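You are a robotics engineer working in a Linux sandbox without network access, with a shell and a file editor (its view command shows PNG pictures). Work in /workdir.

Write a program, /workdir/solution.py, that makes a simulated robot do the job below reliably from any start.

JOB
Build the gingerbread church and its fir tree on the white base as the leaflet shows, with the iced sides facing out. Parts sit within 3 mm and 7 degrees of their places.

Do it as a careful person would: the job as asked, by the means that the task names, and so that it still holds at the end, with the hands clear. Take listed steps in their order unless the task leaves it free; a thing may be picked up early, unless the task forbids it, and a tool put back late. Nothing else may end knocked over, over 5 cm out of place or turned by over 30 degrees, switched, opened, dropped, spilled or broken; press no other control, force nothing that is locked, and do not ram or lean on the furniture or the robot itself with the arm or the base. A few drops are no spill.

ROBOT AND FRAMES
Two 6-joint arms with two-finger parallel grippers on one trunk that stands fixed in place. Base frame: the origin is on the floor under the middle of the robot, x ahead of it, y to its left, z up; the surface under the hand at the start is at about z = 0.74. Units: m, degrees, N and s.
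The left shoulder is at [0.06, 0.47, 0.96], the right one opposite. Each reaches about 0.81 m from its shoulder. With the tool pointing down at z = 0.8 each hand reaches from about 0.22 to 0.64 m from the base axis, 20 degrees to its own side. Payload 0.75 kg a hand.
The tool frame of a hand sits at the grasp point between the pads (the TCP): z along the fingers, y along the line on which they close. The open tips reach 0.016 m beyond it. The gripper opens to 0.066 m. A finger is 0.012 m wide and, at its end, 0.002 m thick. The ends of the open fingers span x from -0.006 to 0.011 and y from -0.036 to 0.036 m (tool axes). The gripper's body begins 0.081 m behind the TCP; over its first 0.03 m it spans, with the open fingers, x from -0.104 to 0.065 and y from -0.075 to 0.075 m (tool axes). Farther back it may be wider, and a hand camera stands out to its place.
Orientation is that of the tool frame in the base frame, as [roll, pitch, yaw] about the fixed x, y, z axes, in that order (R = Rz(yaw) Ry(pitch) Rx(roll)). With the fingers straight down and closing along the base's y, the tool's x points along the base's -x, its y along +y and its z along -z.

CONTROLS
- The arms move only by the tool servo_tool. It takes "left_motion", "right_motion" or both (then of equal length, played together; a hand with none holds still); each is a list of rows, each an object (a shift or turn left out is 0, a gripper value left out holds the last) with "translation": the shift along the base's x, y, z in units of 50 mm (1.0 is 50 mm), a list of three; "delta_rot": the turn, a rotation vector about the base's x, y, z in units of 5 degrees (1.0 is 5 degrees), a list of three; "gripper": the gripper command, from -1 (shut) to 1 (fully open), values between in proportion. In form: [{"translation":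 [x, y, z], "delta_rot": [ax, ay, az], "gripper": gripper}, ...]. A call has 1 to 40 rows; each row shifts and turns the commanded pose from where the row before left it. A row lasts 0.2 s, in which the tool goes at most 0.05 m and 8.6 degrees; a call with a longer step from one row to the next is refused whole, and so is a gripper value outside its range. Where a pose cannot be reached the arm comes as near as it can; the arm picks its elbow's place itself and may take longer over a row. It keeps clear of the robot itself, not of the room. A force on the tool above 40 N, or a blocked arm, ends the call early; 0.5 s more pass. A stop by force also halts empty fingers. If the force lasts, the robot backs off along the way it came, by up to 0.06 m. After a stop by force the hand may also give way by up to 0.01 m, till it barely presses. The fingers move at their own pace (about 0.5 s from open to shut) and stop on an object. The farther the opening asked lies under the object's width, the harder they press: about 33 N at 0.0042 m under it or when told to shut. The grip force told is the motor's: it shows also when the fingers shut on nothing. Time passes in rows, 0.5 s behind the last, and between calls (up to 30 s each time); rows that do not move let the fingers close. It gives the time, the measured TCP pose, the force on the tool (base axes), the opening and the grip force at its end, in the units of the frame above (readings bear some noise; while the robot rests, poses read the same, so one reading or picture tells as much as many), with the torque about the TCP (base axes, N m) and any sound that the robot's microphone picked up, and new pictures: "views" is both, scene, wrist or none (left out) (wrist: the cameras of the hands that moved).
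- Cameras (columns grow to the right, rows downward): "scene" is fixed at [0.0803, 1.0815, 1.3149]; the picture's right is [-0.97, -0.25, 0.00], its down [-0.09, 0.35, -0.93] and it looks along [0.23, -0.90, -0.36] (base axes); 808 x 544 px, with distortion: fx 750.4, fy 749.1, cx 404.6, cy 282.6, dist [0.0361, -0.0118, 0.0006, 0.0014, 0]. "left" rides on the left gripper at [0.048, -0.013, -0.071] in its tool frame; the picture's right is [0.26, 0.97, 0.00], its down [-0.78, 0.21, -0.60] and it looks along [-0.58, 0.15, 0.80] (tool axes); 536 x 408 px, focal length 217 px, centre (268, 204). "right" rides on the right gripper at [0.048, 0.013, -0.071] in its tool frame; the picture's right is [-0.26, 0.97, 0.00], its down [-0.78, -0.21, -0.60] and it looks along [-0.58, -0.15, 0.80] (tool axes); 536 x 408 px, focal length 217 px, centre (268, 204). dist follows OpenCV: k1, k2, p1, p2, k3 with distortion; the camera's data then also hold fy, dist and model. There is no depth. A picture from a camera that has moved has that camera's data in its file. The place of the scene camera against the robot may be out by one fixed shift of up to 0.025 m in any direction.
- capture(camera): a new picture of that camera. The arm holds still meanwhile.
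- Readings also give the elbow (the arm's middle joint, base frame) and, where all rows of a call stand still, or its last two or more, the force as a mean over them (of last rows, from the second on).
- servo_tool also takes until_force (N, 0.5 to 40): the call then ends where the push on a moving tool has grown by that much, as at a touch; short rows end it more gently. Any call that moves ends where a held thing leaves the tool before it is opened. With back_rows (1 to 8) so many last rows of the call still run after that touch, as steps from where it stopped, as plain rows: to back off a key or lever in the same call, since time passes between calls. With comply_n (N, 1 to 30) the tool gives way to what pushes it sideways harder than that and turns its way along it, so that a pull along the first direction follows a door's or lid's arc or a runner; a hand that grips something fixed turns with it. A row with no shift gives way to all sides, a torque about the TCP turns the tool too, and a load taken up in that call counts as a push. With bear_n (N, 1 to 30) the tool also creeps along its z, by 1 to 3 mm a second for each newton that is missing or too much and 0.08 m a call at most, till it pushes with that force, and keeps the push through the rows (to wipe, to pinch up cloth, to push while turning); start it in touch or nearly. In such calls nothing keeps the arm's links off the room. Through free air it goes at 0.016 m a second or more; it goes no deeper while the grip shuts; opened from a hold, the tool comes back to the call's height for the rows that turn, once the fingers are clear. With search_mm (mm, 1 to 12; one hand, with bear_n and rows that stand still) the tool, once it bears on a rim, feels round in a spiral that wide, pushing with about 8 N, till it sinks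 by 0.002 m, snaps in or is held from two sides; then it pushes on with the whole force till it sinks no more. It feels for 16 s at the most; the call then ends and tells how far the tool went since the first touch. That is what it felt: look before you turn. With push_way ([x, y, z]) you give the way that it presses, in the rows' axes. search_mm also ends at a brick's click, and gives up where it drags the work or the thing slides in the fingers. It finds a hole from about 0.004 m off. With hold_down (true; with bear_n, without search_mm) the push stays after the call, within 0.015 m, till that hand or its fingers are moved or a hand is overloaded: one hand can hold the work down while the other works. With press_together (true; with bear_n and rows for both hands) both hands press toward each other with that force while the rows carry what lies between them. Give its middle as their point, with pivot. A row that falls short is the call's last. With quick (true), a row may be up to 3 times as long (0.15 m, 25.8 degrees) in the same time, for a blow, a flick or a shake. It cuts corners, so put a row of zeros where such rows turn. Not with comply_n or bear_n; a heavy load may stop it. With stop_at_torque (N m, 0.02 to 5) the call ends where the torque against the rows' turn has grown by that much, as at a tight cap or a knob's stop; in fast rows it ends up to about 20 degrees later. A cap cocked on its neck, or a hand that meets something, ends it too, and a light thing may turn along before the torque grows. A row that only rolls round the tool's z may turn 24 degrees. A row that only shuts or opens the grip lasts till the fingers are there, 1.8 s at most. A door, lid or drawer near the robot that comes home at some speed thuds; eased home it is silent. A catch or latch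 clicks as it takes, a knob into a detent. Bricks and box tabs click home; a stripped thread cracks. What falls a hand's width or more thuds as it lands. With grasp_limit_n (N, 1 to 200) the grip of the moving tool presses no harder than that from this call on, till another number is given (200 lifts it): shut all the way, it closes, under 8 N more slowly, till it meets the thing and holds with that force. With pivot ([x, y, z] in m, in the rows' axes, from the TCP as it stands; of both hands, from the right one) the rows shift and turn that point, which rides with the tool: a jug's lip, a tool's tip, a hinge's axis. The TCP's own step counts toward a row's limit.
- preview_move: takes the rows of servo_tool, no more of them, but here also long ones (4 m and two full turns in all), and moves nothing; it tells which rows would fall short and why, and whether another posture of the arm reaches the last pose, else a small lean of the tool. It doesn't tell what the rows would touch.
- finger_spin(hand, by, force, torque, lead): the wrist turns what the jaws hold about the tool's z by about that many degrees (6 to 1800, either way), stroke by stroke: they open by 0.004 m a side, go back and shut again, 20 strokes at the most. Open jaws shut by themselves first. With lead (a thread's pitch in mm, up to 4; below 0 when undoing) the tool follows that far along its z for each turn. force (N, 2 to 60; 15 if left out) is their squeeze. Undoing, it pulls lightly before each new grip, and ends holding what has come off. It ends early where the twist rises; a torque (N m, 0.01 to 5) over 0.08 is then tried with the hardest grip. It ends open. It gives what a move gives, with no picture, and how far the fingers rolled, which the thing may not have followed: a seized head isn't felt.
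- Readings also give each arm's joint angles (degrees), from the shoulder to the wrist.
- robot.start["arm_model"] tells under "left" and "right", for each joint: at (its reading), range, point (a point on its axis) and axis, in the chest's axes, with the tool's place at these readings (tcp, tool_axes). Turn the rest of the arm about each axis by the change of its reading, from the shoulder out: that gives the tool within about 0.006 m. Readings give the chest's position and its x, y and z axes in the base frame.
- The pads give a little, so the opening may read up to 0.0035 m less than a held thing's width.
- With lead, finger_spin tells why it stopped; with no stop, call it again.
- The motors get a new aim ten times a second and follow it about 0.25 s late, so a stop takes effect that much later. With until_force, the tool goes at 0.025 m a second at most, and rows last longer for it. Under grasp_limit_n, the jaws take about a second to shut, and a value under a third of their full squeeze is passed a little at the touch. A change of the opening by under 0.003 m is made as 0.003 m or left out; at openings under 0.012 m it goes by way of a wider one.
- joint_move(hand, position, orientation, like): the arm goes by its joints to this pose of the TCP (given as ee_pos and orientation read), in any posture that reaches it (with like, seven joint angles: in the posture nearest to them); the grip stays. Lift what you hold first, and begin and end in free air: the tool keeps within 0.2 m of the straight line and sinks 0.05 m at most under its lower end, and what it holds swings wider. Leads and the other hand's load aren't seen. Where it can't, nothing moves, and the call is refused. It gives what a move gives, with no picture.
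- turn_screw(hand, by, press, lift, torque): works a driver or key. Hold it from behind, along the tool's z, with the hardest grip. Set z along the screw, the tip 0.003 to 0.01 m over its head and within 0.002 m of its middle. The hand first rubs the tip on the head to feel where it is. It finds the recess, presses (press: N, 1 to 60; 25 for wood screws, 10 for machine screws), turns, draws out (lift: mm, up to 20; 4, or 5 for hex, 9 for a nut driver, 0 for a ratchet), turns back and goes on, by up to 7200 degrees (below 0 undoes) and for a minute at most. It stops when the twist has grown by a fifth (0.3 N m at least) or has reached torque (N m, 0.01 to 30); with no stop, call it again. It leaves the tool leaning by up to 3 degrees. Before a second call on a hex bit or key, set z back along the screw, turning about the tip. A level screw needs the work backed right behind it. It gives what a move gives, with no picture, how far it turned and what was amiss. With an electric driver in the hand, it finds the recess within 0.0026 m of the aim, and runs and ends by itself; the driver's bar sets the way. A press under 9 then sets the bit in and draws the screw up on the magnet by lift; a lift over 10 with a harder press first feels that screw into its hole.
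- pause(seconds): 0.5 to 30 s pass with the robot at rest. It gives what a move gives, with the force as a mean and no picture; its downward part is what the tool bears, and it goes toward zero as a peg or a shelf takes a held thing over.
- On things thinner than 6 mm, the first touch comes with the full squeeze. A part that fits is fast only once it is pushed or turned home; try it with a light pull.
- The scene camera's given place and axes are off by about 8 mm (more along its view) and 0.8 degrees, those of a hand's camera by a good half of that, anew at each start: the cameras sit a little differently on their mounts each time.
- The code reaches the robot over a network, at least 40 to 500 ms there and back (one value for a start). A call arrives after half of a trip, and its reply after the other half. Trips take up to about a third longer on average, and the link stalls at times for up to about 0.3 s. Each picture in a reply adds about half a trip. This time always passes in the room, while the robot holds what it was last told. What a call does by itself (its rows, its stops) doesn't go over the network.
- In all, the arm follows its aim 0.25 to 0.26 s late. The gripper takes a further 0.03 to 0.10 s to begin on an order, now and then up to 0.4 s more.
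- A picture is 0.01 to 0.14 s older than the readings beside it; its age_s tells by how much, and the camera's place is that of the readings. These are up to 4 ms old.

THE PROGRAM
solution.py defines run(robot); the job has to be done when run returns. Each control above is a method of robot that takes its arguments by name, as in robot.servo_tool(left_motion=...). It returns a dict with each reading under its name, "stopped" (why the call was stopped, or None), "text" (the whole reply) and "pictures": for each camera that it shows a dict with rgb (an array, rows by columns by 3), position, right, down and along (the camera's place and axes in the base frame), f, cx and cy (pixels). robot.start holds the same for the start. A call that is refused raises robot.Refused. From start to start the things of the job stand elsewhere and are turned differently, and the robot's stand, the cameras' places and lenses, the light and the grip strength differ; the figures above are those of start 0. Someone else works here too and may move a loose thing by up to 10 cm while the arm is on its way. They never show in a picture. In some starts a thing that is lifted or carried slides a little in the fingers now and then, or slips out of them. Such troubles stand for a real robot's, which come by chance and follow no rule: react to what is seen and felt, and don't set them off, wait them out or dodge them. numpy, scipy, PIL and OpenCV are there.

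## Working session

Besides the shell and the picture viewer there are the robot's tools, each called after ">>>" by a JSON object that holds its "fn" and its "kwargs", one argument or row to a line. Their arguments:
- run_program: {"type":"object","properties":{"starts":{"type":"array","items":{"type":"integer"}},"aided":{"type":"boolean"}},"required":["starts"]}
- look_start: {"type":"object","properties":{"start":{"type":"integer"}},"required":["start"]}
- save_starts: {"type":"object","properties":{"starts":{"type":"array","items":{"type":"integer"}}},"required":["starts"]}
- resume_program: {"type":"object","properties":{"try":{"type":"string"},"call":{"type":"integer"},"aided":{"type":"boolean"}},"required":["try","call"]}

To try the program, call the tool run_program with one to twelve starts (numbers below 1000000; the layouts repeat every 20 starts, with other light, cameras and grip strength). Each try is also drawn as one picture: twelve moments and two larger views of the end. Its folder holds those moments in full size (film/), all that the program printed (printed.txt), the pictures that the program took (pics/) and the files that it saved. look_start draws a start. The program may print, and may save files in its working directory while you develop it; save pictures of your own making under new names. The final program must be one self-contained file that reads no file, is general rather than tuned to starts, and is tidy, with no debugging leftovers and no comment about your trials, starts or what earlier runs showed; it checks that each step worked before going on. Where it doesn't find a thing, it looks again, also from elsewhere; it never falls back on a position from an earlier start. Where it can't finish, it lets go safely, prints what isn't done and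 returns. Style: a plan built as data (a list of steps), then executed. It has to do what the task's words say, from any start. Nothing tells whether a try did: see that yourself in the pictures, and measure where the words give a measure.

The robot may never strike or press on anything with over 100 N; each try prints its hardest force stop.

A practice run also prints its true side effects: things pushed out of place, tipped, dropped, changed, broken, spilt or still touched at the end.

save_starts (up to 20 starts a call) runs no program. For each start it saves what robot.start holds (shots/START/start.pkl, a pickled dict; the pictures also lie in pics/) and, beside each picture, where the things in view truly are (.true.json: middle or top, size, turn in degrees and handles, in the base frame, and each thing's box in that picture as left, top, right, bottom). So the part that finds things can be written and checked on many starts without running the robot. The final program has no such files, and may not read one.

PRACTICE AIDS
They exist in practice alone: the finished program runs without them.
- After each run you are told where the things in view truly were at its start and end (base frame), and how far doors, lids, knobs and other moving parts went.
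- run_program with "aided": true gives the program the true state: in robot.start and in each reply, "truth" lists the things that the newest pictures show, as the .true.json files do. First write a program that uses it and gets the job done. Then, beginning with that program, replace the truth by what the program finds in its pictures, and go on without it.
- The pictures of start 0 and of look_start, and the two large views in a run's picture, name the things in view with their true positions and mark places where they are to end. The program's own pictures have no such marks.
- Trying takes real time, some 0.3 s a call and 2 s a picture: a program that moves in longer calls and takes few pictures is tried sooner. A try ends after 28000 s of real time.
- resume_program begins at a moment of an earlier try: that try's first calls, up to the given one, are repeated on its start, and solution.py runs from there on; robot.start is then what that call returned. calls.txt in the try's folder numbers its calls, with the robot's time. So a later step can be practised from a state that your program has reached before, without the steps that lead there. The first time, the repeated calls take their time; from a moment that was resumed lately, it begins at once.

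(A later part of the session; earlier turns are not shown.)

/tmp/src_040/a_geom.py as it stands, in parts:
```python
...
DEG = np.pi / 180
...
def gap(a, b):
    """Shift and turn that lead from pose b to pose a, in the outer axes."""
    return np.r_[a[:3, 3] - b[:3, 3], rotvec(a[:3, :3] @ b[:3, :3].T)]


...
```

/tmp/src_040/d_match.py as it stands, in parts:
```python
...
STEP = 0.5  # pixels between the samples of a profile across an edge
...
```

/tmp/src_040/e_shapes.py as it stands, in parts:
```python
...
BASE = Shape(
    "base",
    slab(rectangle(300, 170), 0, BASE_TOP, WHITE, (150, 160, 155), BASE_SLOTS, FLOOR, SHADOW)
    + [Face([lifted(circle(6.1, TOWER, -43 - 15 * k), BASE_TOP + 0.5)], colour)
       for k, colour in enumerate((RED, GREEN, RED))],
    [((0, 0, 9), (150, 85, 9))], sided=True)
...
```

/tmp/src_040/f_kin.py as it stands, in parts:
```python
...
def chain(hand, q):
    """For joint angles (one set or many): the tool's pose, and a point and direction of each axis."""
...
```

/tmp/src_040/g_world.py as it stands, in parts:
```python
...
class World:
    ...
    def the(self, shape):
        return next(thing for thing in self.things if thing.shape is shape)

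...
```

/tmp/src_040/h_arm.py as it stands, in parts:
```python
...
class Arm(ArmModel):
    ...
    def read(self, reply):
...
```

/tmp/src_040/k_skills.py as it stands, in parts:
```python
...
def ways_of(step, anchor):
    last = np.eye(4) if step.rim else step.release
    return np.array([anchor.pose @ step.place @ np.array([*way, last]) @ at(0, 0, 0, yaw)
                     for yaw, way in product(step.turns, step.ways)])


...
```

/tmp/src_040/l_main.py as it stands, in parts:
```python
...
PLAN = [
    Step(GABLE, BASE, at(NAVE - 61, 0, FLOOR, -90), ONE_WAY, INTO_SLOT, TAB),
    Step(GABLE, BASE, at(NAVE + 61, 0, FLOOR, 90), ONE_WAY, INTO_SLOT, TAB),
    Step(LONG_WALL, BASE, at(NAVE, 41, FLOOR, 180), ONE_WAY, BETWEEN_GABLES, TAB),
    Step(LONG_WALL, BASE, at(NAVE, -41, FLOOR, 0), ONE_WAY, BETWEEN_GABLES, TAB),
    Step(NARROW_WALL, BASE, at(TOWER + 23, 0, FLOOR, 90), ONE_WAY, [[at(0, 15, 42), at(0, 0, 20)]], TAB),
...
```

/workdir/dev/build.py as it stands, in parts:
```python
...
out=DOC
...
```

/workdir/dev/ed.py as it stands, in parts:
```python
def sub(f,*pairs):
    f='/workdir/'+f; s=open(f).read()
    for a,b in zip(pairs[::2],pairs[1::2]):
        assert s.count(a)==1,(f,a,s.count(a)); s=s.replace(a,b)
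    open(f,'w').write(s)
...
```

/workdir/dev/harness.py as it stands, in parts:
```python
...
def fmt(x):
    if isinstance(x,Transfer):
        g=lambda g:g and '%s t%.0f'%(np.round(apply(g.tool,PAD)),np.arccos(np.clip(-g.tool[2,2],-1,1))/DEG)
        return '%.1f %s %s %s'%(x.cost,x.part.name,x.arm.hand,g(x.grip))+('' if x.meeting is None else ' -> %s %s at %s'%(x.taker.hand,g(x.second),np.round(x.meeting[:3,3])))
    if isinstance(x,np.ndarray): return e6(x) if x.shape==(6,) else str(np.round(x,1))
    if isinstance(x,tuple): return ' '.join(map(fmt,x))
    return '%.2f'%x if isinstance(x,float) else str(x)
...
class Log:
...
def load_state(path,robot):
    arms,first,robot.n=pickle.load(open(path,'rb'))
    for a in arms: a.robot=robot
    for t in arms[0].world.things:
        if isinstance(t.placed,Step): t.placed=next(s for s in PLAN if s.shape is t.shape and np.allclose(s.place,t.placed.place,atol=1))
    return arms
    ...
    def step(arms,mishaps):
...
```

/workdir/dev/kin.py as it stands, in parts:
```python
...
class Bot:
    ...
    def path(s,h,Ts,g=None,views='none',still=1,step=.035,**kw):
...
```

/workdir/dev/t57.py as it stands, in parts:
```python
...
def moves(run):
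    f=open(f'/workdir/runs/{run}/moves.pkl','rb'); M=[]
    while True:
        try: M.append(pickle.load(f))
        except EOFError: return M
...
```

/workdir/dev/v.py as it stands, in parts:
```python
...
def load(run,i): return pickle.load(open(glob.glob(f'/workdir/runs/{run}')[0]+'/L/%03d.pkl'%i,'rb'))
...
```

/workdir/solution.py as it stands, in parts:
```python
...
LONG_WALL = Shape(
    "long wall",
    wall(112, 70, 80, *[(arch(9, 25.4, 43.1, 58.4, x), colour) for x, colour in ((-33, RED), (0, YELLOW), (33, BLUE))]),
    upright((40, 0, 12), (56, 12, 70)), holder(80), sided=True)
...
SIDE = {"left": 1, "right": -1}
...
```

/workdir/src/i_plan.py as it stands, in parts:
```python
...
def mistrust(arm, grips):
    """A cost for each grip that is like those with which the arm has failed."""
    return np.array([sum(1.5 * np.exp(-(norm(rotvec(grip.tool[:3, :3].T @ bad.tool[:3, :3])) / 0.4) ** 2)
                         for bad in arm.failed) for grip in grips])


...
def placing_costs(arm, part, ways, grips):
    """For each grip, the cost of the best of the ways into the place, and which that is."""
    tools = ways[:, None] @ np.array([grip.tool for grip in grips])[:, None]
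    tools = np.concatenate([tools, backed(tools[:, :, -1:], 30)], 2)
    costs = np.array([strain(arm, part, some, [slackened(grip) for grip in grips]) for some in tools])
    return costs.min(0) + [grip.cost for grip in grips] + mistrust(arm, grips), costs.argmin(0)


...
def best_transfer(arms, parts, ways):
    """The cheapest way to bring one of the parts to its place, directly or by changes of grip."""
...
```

View /tmp/sheet.png

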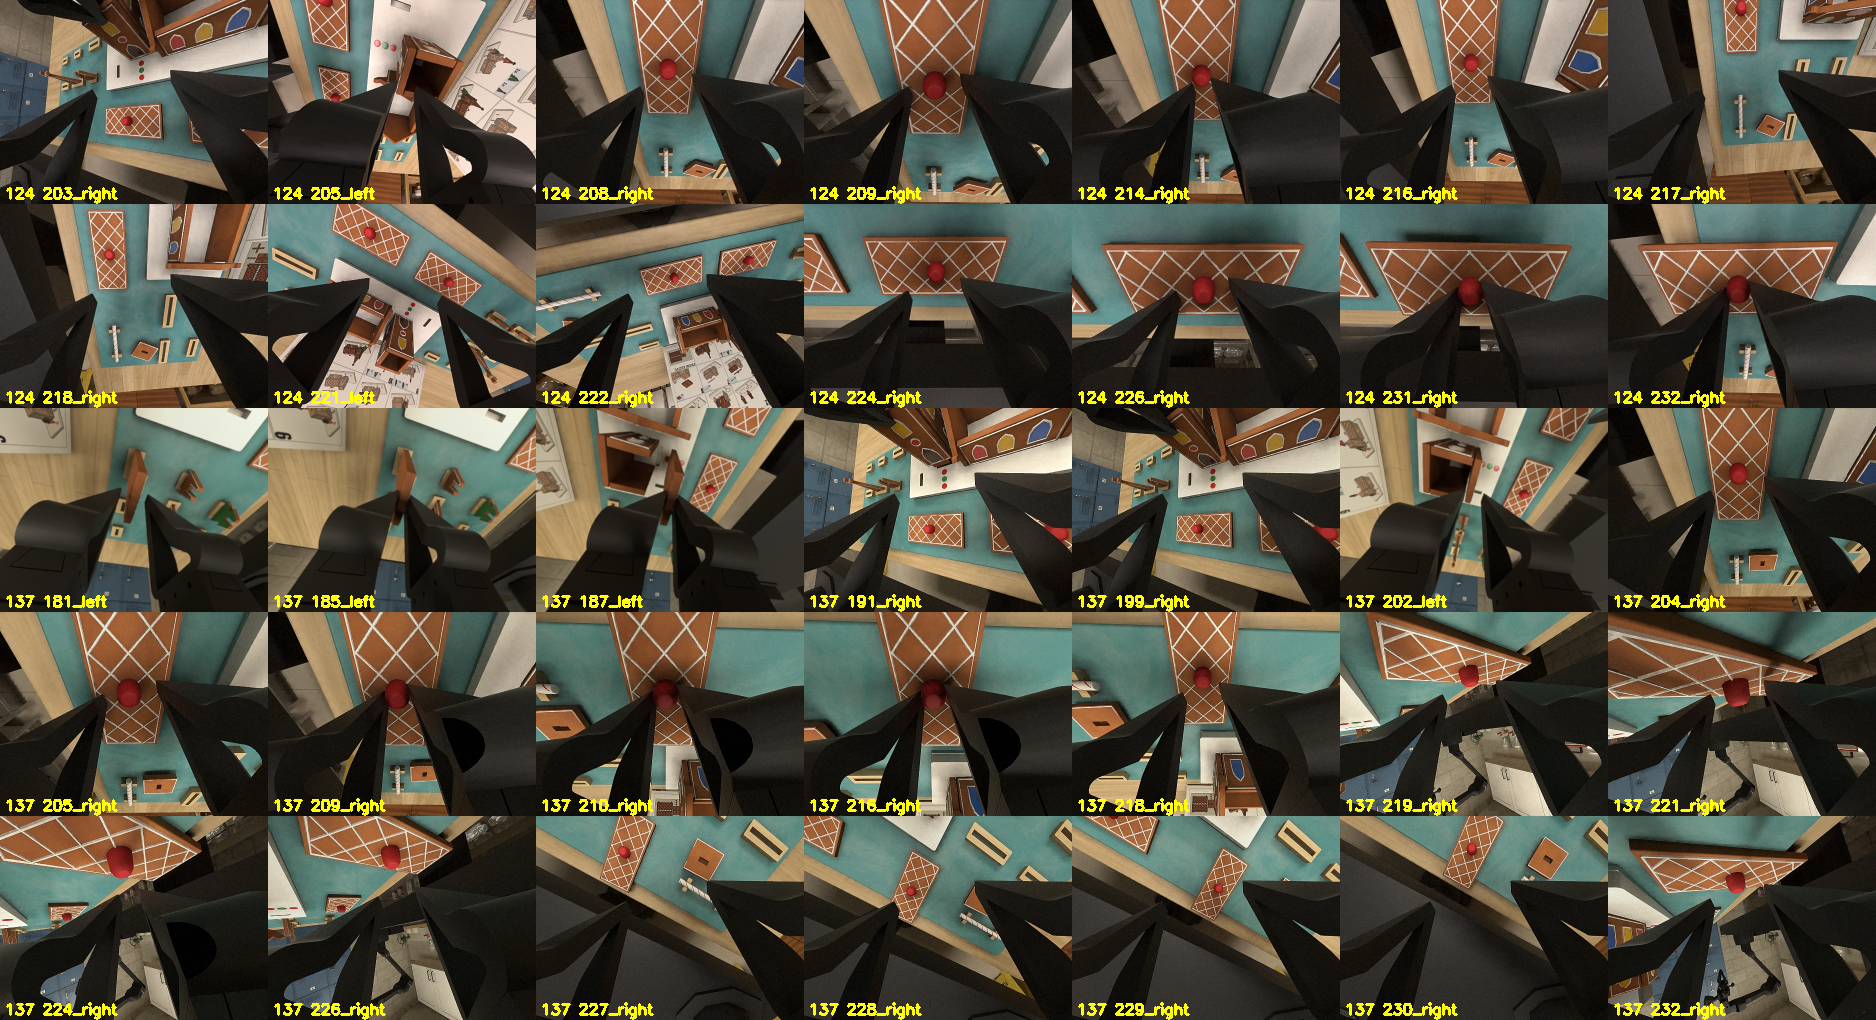

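```bash
cd /workdir && cat > /tmp/g7.py <<'E'
import sys; sys.path[:0]=['/workdir/dev','/workdir/src']
from harness import *
class O: pass
R=[]
for d in sorted(glob.glob('/workdir/runs/03[68]_start*')):
    M={}
    f=open(d+'/moves.pkl','rb')
    while True:
        try: r=pickle.load(f); M[r[0]]=r
        except EOFError: break
    cur=None; L=open(d+'/out.txt').read().split('\n')
    for k,l in enumerate(L):
        if ' STEP ' in l: cur=int(l.split()[2])
        if ' above ' in l and cur in (2,3):
            n=int(l.split()[0]); h=M[n][1]
            prev=[m for m in sorted(M) if m<n and M[m][1]==h and M[m][2]][-1]
            yaw=gap(*chain(h,[M[prev][5],M[n][5]])[0])[5]/DEG
            rest=[x for x in L[k:k+90]]; end=next(i for i,x in enumerate(rest) if 'PLACED' in x or 'TROUBLE' in x)
            miss=max([int(x.split()[2]) for x in rest[:end] if ' peck ' in x] or [-1])
            arms=load_state(d+'/state%02d.pkl'%cur,O()); w=arms[0].world; step=PLAN[cur]
            parts=[t for t in w.things if t.shape is step.shape and not t.placed]; W=ways_of(step,w.the(BASE))
            c=[]
            for j in (0,1):
                try: c.append(best_transfer(arms,parts,W[j:j+1]).cost)
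                except Trouble: c.append(np.inf)
            print(d[-2:],'L%d'%(int(d[-2:])%20),cur,h[0],'yaw %+.0f'%yaw,'waist err %+.2f'%((M[n][6][0]-M[n][5][0])/DEG),'miss',miss,'cost -25/+25',np.round(c,1),flush=True)
E
timeout 400 python /tmp/g7.py | sort -k3,3 -k6,6n
```

```text
44 L4 2 r yaw -25 waist err +0.02 miss 0 cost -25/+25 [ 2.2 16.3]
60 L0 2 r yaw -25 waist err -0.04 miss 0 cost -25/+25 [0.5 0.6]
61 L1 2 r yaw -25 waist err +0.07 miss 0 cost -25/+25 [1.2 2.2]
61 L1 2 r yaw -25 waist err +0.08 miss 0 cost -25/+25 [1.2 2.1]
62 L2 2 r yaw -25 waist err +0.18 miss 0 cost -25/+25 [ 1.7 16.4]
63 L3 2 r yaw -25 waist err -0.07 miss 0 cost -25/+25 [0.3 0.3]
65 L5 2 r yaw -25 waist err -0.03 miss 0 cost -25/+25 [3.2 inf]
66 L6 2 r yaw -25 waist err +0.02 miss 0 cost -25/+25 [ 2.  16.6]
67 L7 2 r yaw -25 waist err -0.05 miss 0 cost -25/+25 [ 1.8 16.3]
68 L8 2 r yaw -25 waist err +0.13 miss 0 cost -25/+25 [0.5 0.8]
69 L9 2 r yaw -25 waist err +0.05 miss 2 cost -25/+25 [0.5 0.7]
70 L10 2 r yaw -25 waist err +0.03 miss 0 cost -25/+25 [0.5 0.5]
71 L11 2 r yaw -25 waist err +0.17 miss 0 cost -25/+25 [ 1.8 16.8]
73 L13 2 r yaw -25 waist err +0.16 miss 0 cost -25/+25 [0.7 2. ]
75 L15 2 r yaw -25 waist err -0.18 miss 0 cost -25/+25 [0.5 0.5]
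76 L16 2 r yaw -25 waist err -0.05 miss 0 cost -25/+25 [0.6 0.6]
77 L17 2 r yaw -25 waist err +0.06 miss 2 cost -25/+25 [ 1.6 16.7]
79 L19 2 r yaw -25 waist err -0.02 miss 0 cost -25/+25 [2.9 inf]
80 L0 2 r yaw -25 waist err +0.13 miss 0 cost -25/+25 [0.5 0.6]
83 L3 2 r yaw -25 waist err -0.14 miss 0 cost -25/+25 [0.3 0.3]
93 L13 2 r yaw -24 waist err +0.13 miss 0 cost -25/+25 [0.7 2. ]
74 L14 2 r yaw +25 waist err +0.17 miss 0 cost -25/+25 [0.3 0.3]
78 L18 2 r yaw +25 waist err +0.12 miss 1 cost -25/+25 [0.5 0.4]
92 L12 2 l yaw +25 waist err -0.04 miss 0 cost -25/+25 [16.9  7.4]
44 L4 3 r yaw -25 waist err +0.08 miss 1 cost -25/+25 [0.7 0.9]
62 L2 3 r yaw -25 waist err -0.06 miss 0 cost -25/+25 [0.6 0.6]
65 L5 3 r yaw -25 waist err -0.09 miss 0 cost -25/+25 [0.7 0.9]
66 L6 3 r yaw -25 waist err -0.00 miss 0 cost -25/+25 [0.7 0.8]
67 L7 3 r yaw -25 waist err -0.03 miss 0 cost -25/+25 [0.6 0.7]
71 L11 3 r yaw -25 waist err +0.05 miss 2 cost -25/+25 [0.6 0.6]
74 L14 3 r yaw -25 waist err +0.08 miss 0 cost -25/+25 [0.2 0.2]
78 L18 3 r yaw -25 waist err +0.02 miss 0 cost -25/+25 [0.3 0.3]
79 L19 3 r yaw -25 waist err -0.07 miss 0 cost -25/+25 [0.7 0.8]
92 L12 3 r yaw -25 waist err +0.02 miss 2 cost -25/+25 [1.6 3.8]
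60 L0 3 r yaw +25 waist err +0.01 miss 0 cost -25/+25 [0.2 0.2]
61 L1 3 r yaw +25 waist err -0.01 miss 1 cost -25/+25 [0.4 0.4]
61 L1 3 r yaw +25 waist err -0.07 miss 0 cost -25/+25 [0.4 0.4]
63 L3 3 r yaw +25 waist err -0.03 miss 0 cost -25/+25 [0.1 0.1]
68 L8 3 r yaw +25 waist err +0.04 miss 0 cost -25/+25 [0.2 0.2]
69 L9 3 r yaw +25 waist err +0.16 miss 0 cost -25/+25 [0.2 0.2]
70 L10 3 r yaw +25 waist err +0.01 miss 0 cost -25/+25 [0.2 0.2]
73 L13 3 r yaw +25 waist err -0.04 miss 0 cost -25/+25 [0.2 0.2]
75 L15 3 r yaw +25 waist err +0.08 miss 3 cost -25/+25 [0.2 0.2]
76 L16 3 r yaw +25 waist err +0.03 miss 1 cost -25/+25 [0.2 0.2]
77 L17 3 r yaw +25 waist err -0.08 miss 0 cost -25/+25 [0.6 0.6]
80 L0 3 r yaw +25 waist err +0.71 miss 3 cost -25/+25 [0.2 0.2]
83 L3 3 r yaw +25 waist err +0.05 miss 0 cost -25/+25 [0.2 0.1]
93 L13 3 r yaw +25 waist err +0.03 miss 1 cost -25/+25 [0.2 0.2]
```

```bash
cd /workdir && cat > /tmp/e.py <<'E'
import sys; sys.path.insert(0,'dev')
from ed import sub
sub('src/i_plan.py','''    """For each grip, the cost of the best of the ways into the place, and which that is."""''',
'''    """For each grip, the cost of the best of the ways into the place, and the first way that is about as good."""''',
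'''    return costs.min(0) + [grip.cost for grip in grips] + mistrust(arm, grips), costs.argmin(0)
''','''    least = costs.min(0)
    return least + [grip.cost for grip in grips] + mistrust(arm, grips), (costs < least + 0.15).argmax(0)
''')
E
grep -q "about as good" src/i_plan.py || python /tmp/e.py; cat > /tmp/g8.py <<'E'
import sys; sys.path[:0]=['/workdir/dev','/workdir/src']
from harness import *
class O: pass
for run in sys.argv[1:]:
  out=[]
  for i in (2,3,8,9,10,11,12,13,14,15):
    arms=load_state('/workdir/runs/%s/state%02d.pkl'%(run,i),O())
    w=arms[0].world; step=PLAN[i]; anchor=w.the(step.anchor); W=ways_of(step,anchor)
    parts=[t for t in w.things if t.shape is step.shape and not t.placed]
    m=best_transfer(arms,parts,W)
    a,g=(m.arm,m.grip) if m.meeting is None else (m.taker,m.second)
    c=[placing_costs(a,m.part,W[j:j+1],[g])[0][0] for j in (0,1)]; way=placing_costs(a,m.part,W,[g])[1][0]
    if i<4 or way!=np.argmin(c): out.append('%d%s way%d%s'%(i,a.hand[0],way,' CHANGED %s'%np.round(c,2) if way!=np.argmin(c) else ''))
  print(run,*out,sep=' | ',flush=True)
E
(timeout 300 python /tmp/g8.py 036_start60 036_start61 036_start62 038_start83 036_start65 > /tmp/a.txt & timeout 300 python /tmp/g8.py 038_start69 036_start92 036_start73 036_start74 038_start78 > /tmp/b.txt; wait); cat /tmp/a.txt /tmp/b.txt
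```

```text
036_start60 | 2r way0 | 3r way1
036_start61 | 2r way0 | 3r way1
036_start62 | 2r way0 | 3r way0
038_start83 | 2r way0 | 3r way1
036_start65 | 2r way0 | 3r way0 | 9r way0 CHANGED [0.11 0.11]
038_start69 | 2r way0 | 3r way1
036_start92 | 2l way1 | 3r way0 | 9l way0 CHANGED [0.08 0.07] | 11l way0 CHANGED [1.01 0.94]
036_start73 | 2r way0 | 3r way1
036_start74 | 2r way1 | 3r way0 | 9r way0 CHANGED [0.23 0.1 ] | 10r way0 CHANGED [1.03 0.92]
038_start78 | 2r way1 | 3r way0
```

```bash
cd /workdir && cp /tmp/src_040/i_plan.py src/i_plan.py && cat > /tmp/e.py <<'E'
import sys; sys.path.insert(0,'dev')
from ed import sub
sub('src/i_plan.py',
'''    return costs.min(0) + [grip.cost for grip in grips] + mistrust(arm, grips), costs.argmin(0)
''','''    if part.shape is LONG_WALL:  # best turned in so that the soft waist gives way from a gable that it brushes
        costs[1] -= 0.25 * SIDE[arm.hand]
    return costs.min(0) + [grip.cost for grip in grips] + mistrust(arm, grips), costs.argmin(0)
''')
E
python /tmp/e.py; cat > /tmp/g8.py <<'E'
import sys; sys.path[:0]=['/workdir/dev','/workdir/src']
from harness import *
class O: pass
for run in sys.argv[1:]:
  out=[]
  for i in (2,3):
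    arms=load_state('/workdir/runs/%s/state%02d.pkl'%(run,i),O())
    w=arms[0].world; step=PLAN[i]; anchor=w.the(step.anchor); W=ways_of(step,anchor)
    parts=[t for t in w.things if t.shape is step.shape and not t.placed]
    m=best_transfer(arms,parts,W)
    a,g=(m.arm,m.grip) if m.meeting is None else (m.taker,m.second)
    out.append('%s y%+.0f way%d'%(fmt(m).replace('long wall ',''),g.tool[1,1],placing_costs(a,m.part,W,[g])[1][0]))
  print(run[-2:],*out,sep=' | ',flush=True)
E
(timeout 300 python /tmp/g8.py 036_start60 036_start61 036_start62 038_start83 036_start65 036_start76 038_start77 > /tmp/a.txt & timeout 300 python /tmp/g8.py 038_start69 036_start92 036_start73 036_start74 038_start78 036_start79 > /tmp/b.txt; wait); cat /tmp/a.txt /tmp/b.txt; python dev/build.py && cp solution.py /tmp/solution_041.py; diff solution.py /tmp/solution_040.py; grep -n "DEV\|note(\|HOOK\|open(\|pickle\|truth" solution.py; head -30 solution.py
```

```text
60 | 0.5 right [ 0.  0. 52.] t10 y+1 way0 | 0.2 right [ 0.  0. 52.] t0 y-1 way0
61 | 1.2 right [ 0.  0. 52.] t20 y+1 way0 | 0.4 right [ 0.  0. 52.] t10 y-1 way0
62 | 1.7 right [ 0.  0. 52.] t20 y-1 way0 | 0.6 right [ 0.  0. 52.] t10 y-1 way0
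83 | 0.3 right [ 0.  0. 52.] t10 y-1 way0 | 0.2 right [ 0.  0. 52.] t0 y-1 way0
65 | 3.2 right [10.  0. 55.] t30 y-1 way0 | 0.7 right [ 0.  0. 52.] t10 y-1 way0
76 | 0.6 right [ 0.  0. 52.] t10 y+1 way0 | 0.2 right [ 0.  0. 52.] t0 y-1 way0
77 | 1.6 right [ 0.  0. 52.] t20 y-1 way0 | 0.6 right [ 0.  0. 52.] t10 y-1 way0
69 | 0.5 right [ 0.  0. 52.] t10 y-1 way0 | 0.2 right [ 0.  0. 52.] t0 y-1 way0
92 | 7.1 right [44.  0. 55.] t70 -> left [ 0.  0. 52.] t10 at [198.  45. 944.] y-1 way1 | 1.6 right [ 0.  0. 52.] t20 y-1 way0
73 | 0.7 right [ 0.  0. 52.] t10 y-1 way0 | 0.2 right [ 0.  0. 52.] t0 y-1 way0
74 | 0.3 right [ 0.  0. 52.] t10 y+1 way0 | 0.2 right [ 0.  0. 52.] t0 y-1 way0
78 | 0.5 right [ 0.  0. 52.] t10 y+1 way0 | 0.3 right [ 0.  0. 52.] t0 y-1 way0
79 | 2.9 right [10.  0. 55.] t30 y-1 way0 | 0.7 right [ 0.  0. 52.] t10 y-1 way0
2365 lines; long: [] []
1468,1469d1467
<     if part.shape is LONG_WALL:  # best turned in so that the soft waist gives way from a gable that it brushes
<         costs[1] -= 0.25 * SIDE[arm.hand]
"""Builds the gingerbread church and its fir tree with two soft arms.

The hand cameras are fitted to a drawn model of the kit; one Kalman filter turns those fits into the poses of
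all parts and into corrections of both arms. PLAN, at the end, lists the steps; each is planned, carried out
and checked by sight, and tried again after a mishap.
"""

from collections import namedtuple
from contextlib import suppress
from copy import copy
from functools import cache, partial
from itertools import islice, product

import cv2
import numpy as np
from scipy.spatial import Delaunay, KDTree
from scipy.spatial.distance import cdist
from scipy.spatial.transform import Rotation

cv2.setNumThreads(1)

# ---------------------------------------------------------------- geometry
# Lengths are in millimetres and angles in radians; a pose is a 4 x 4 matrix.

DEG = np.pi / 180
UP = np.array([0.0, 0.0, 1.0])


def about(axis, angle):
    """Rotation matrices about a coordinate axis, for one angle or many."""
```

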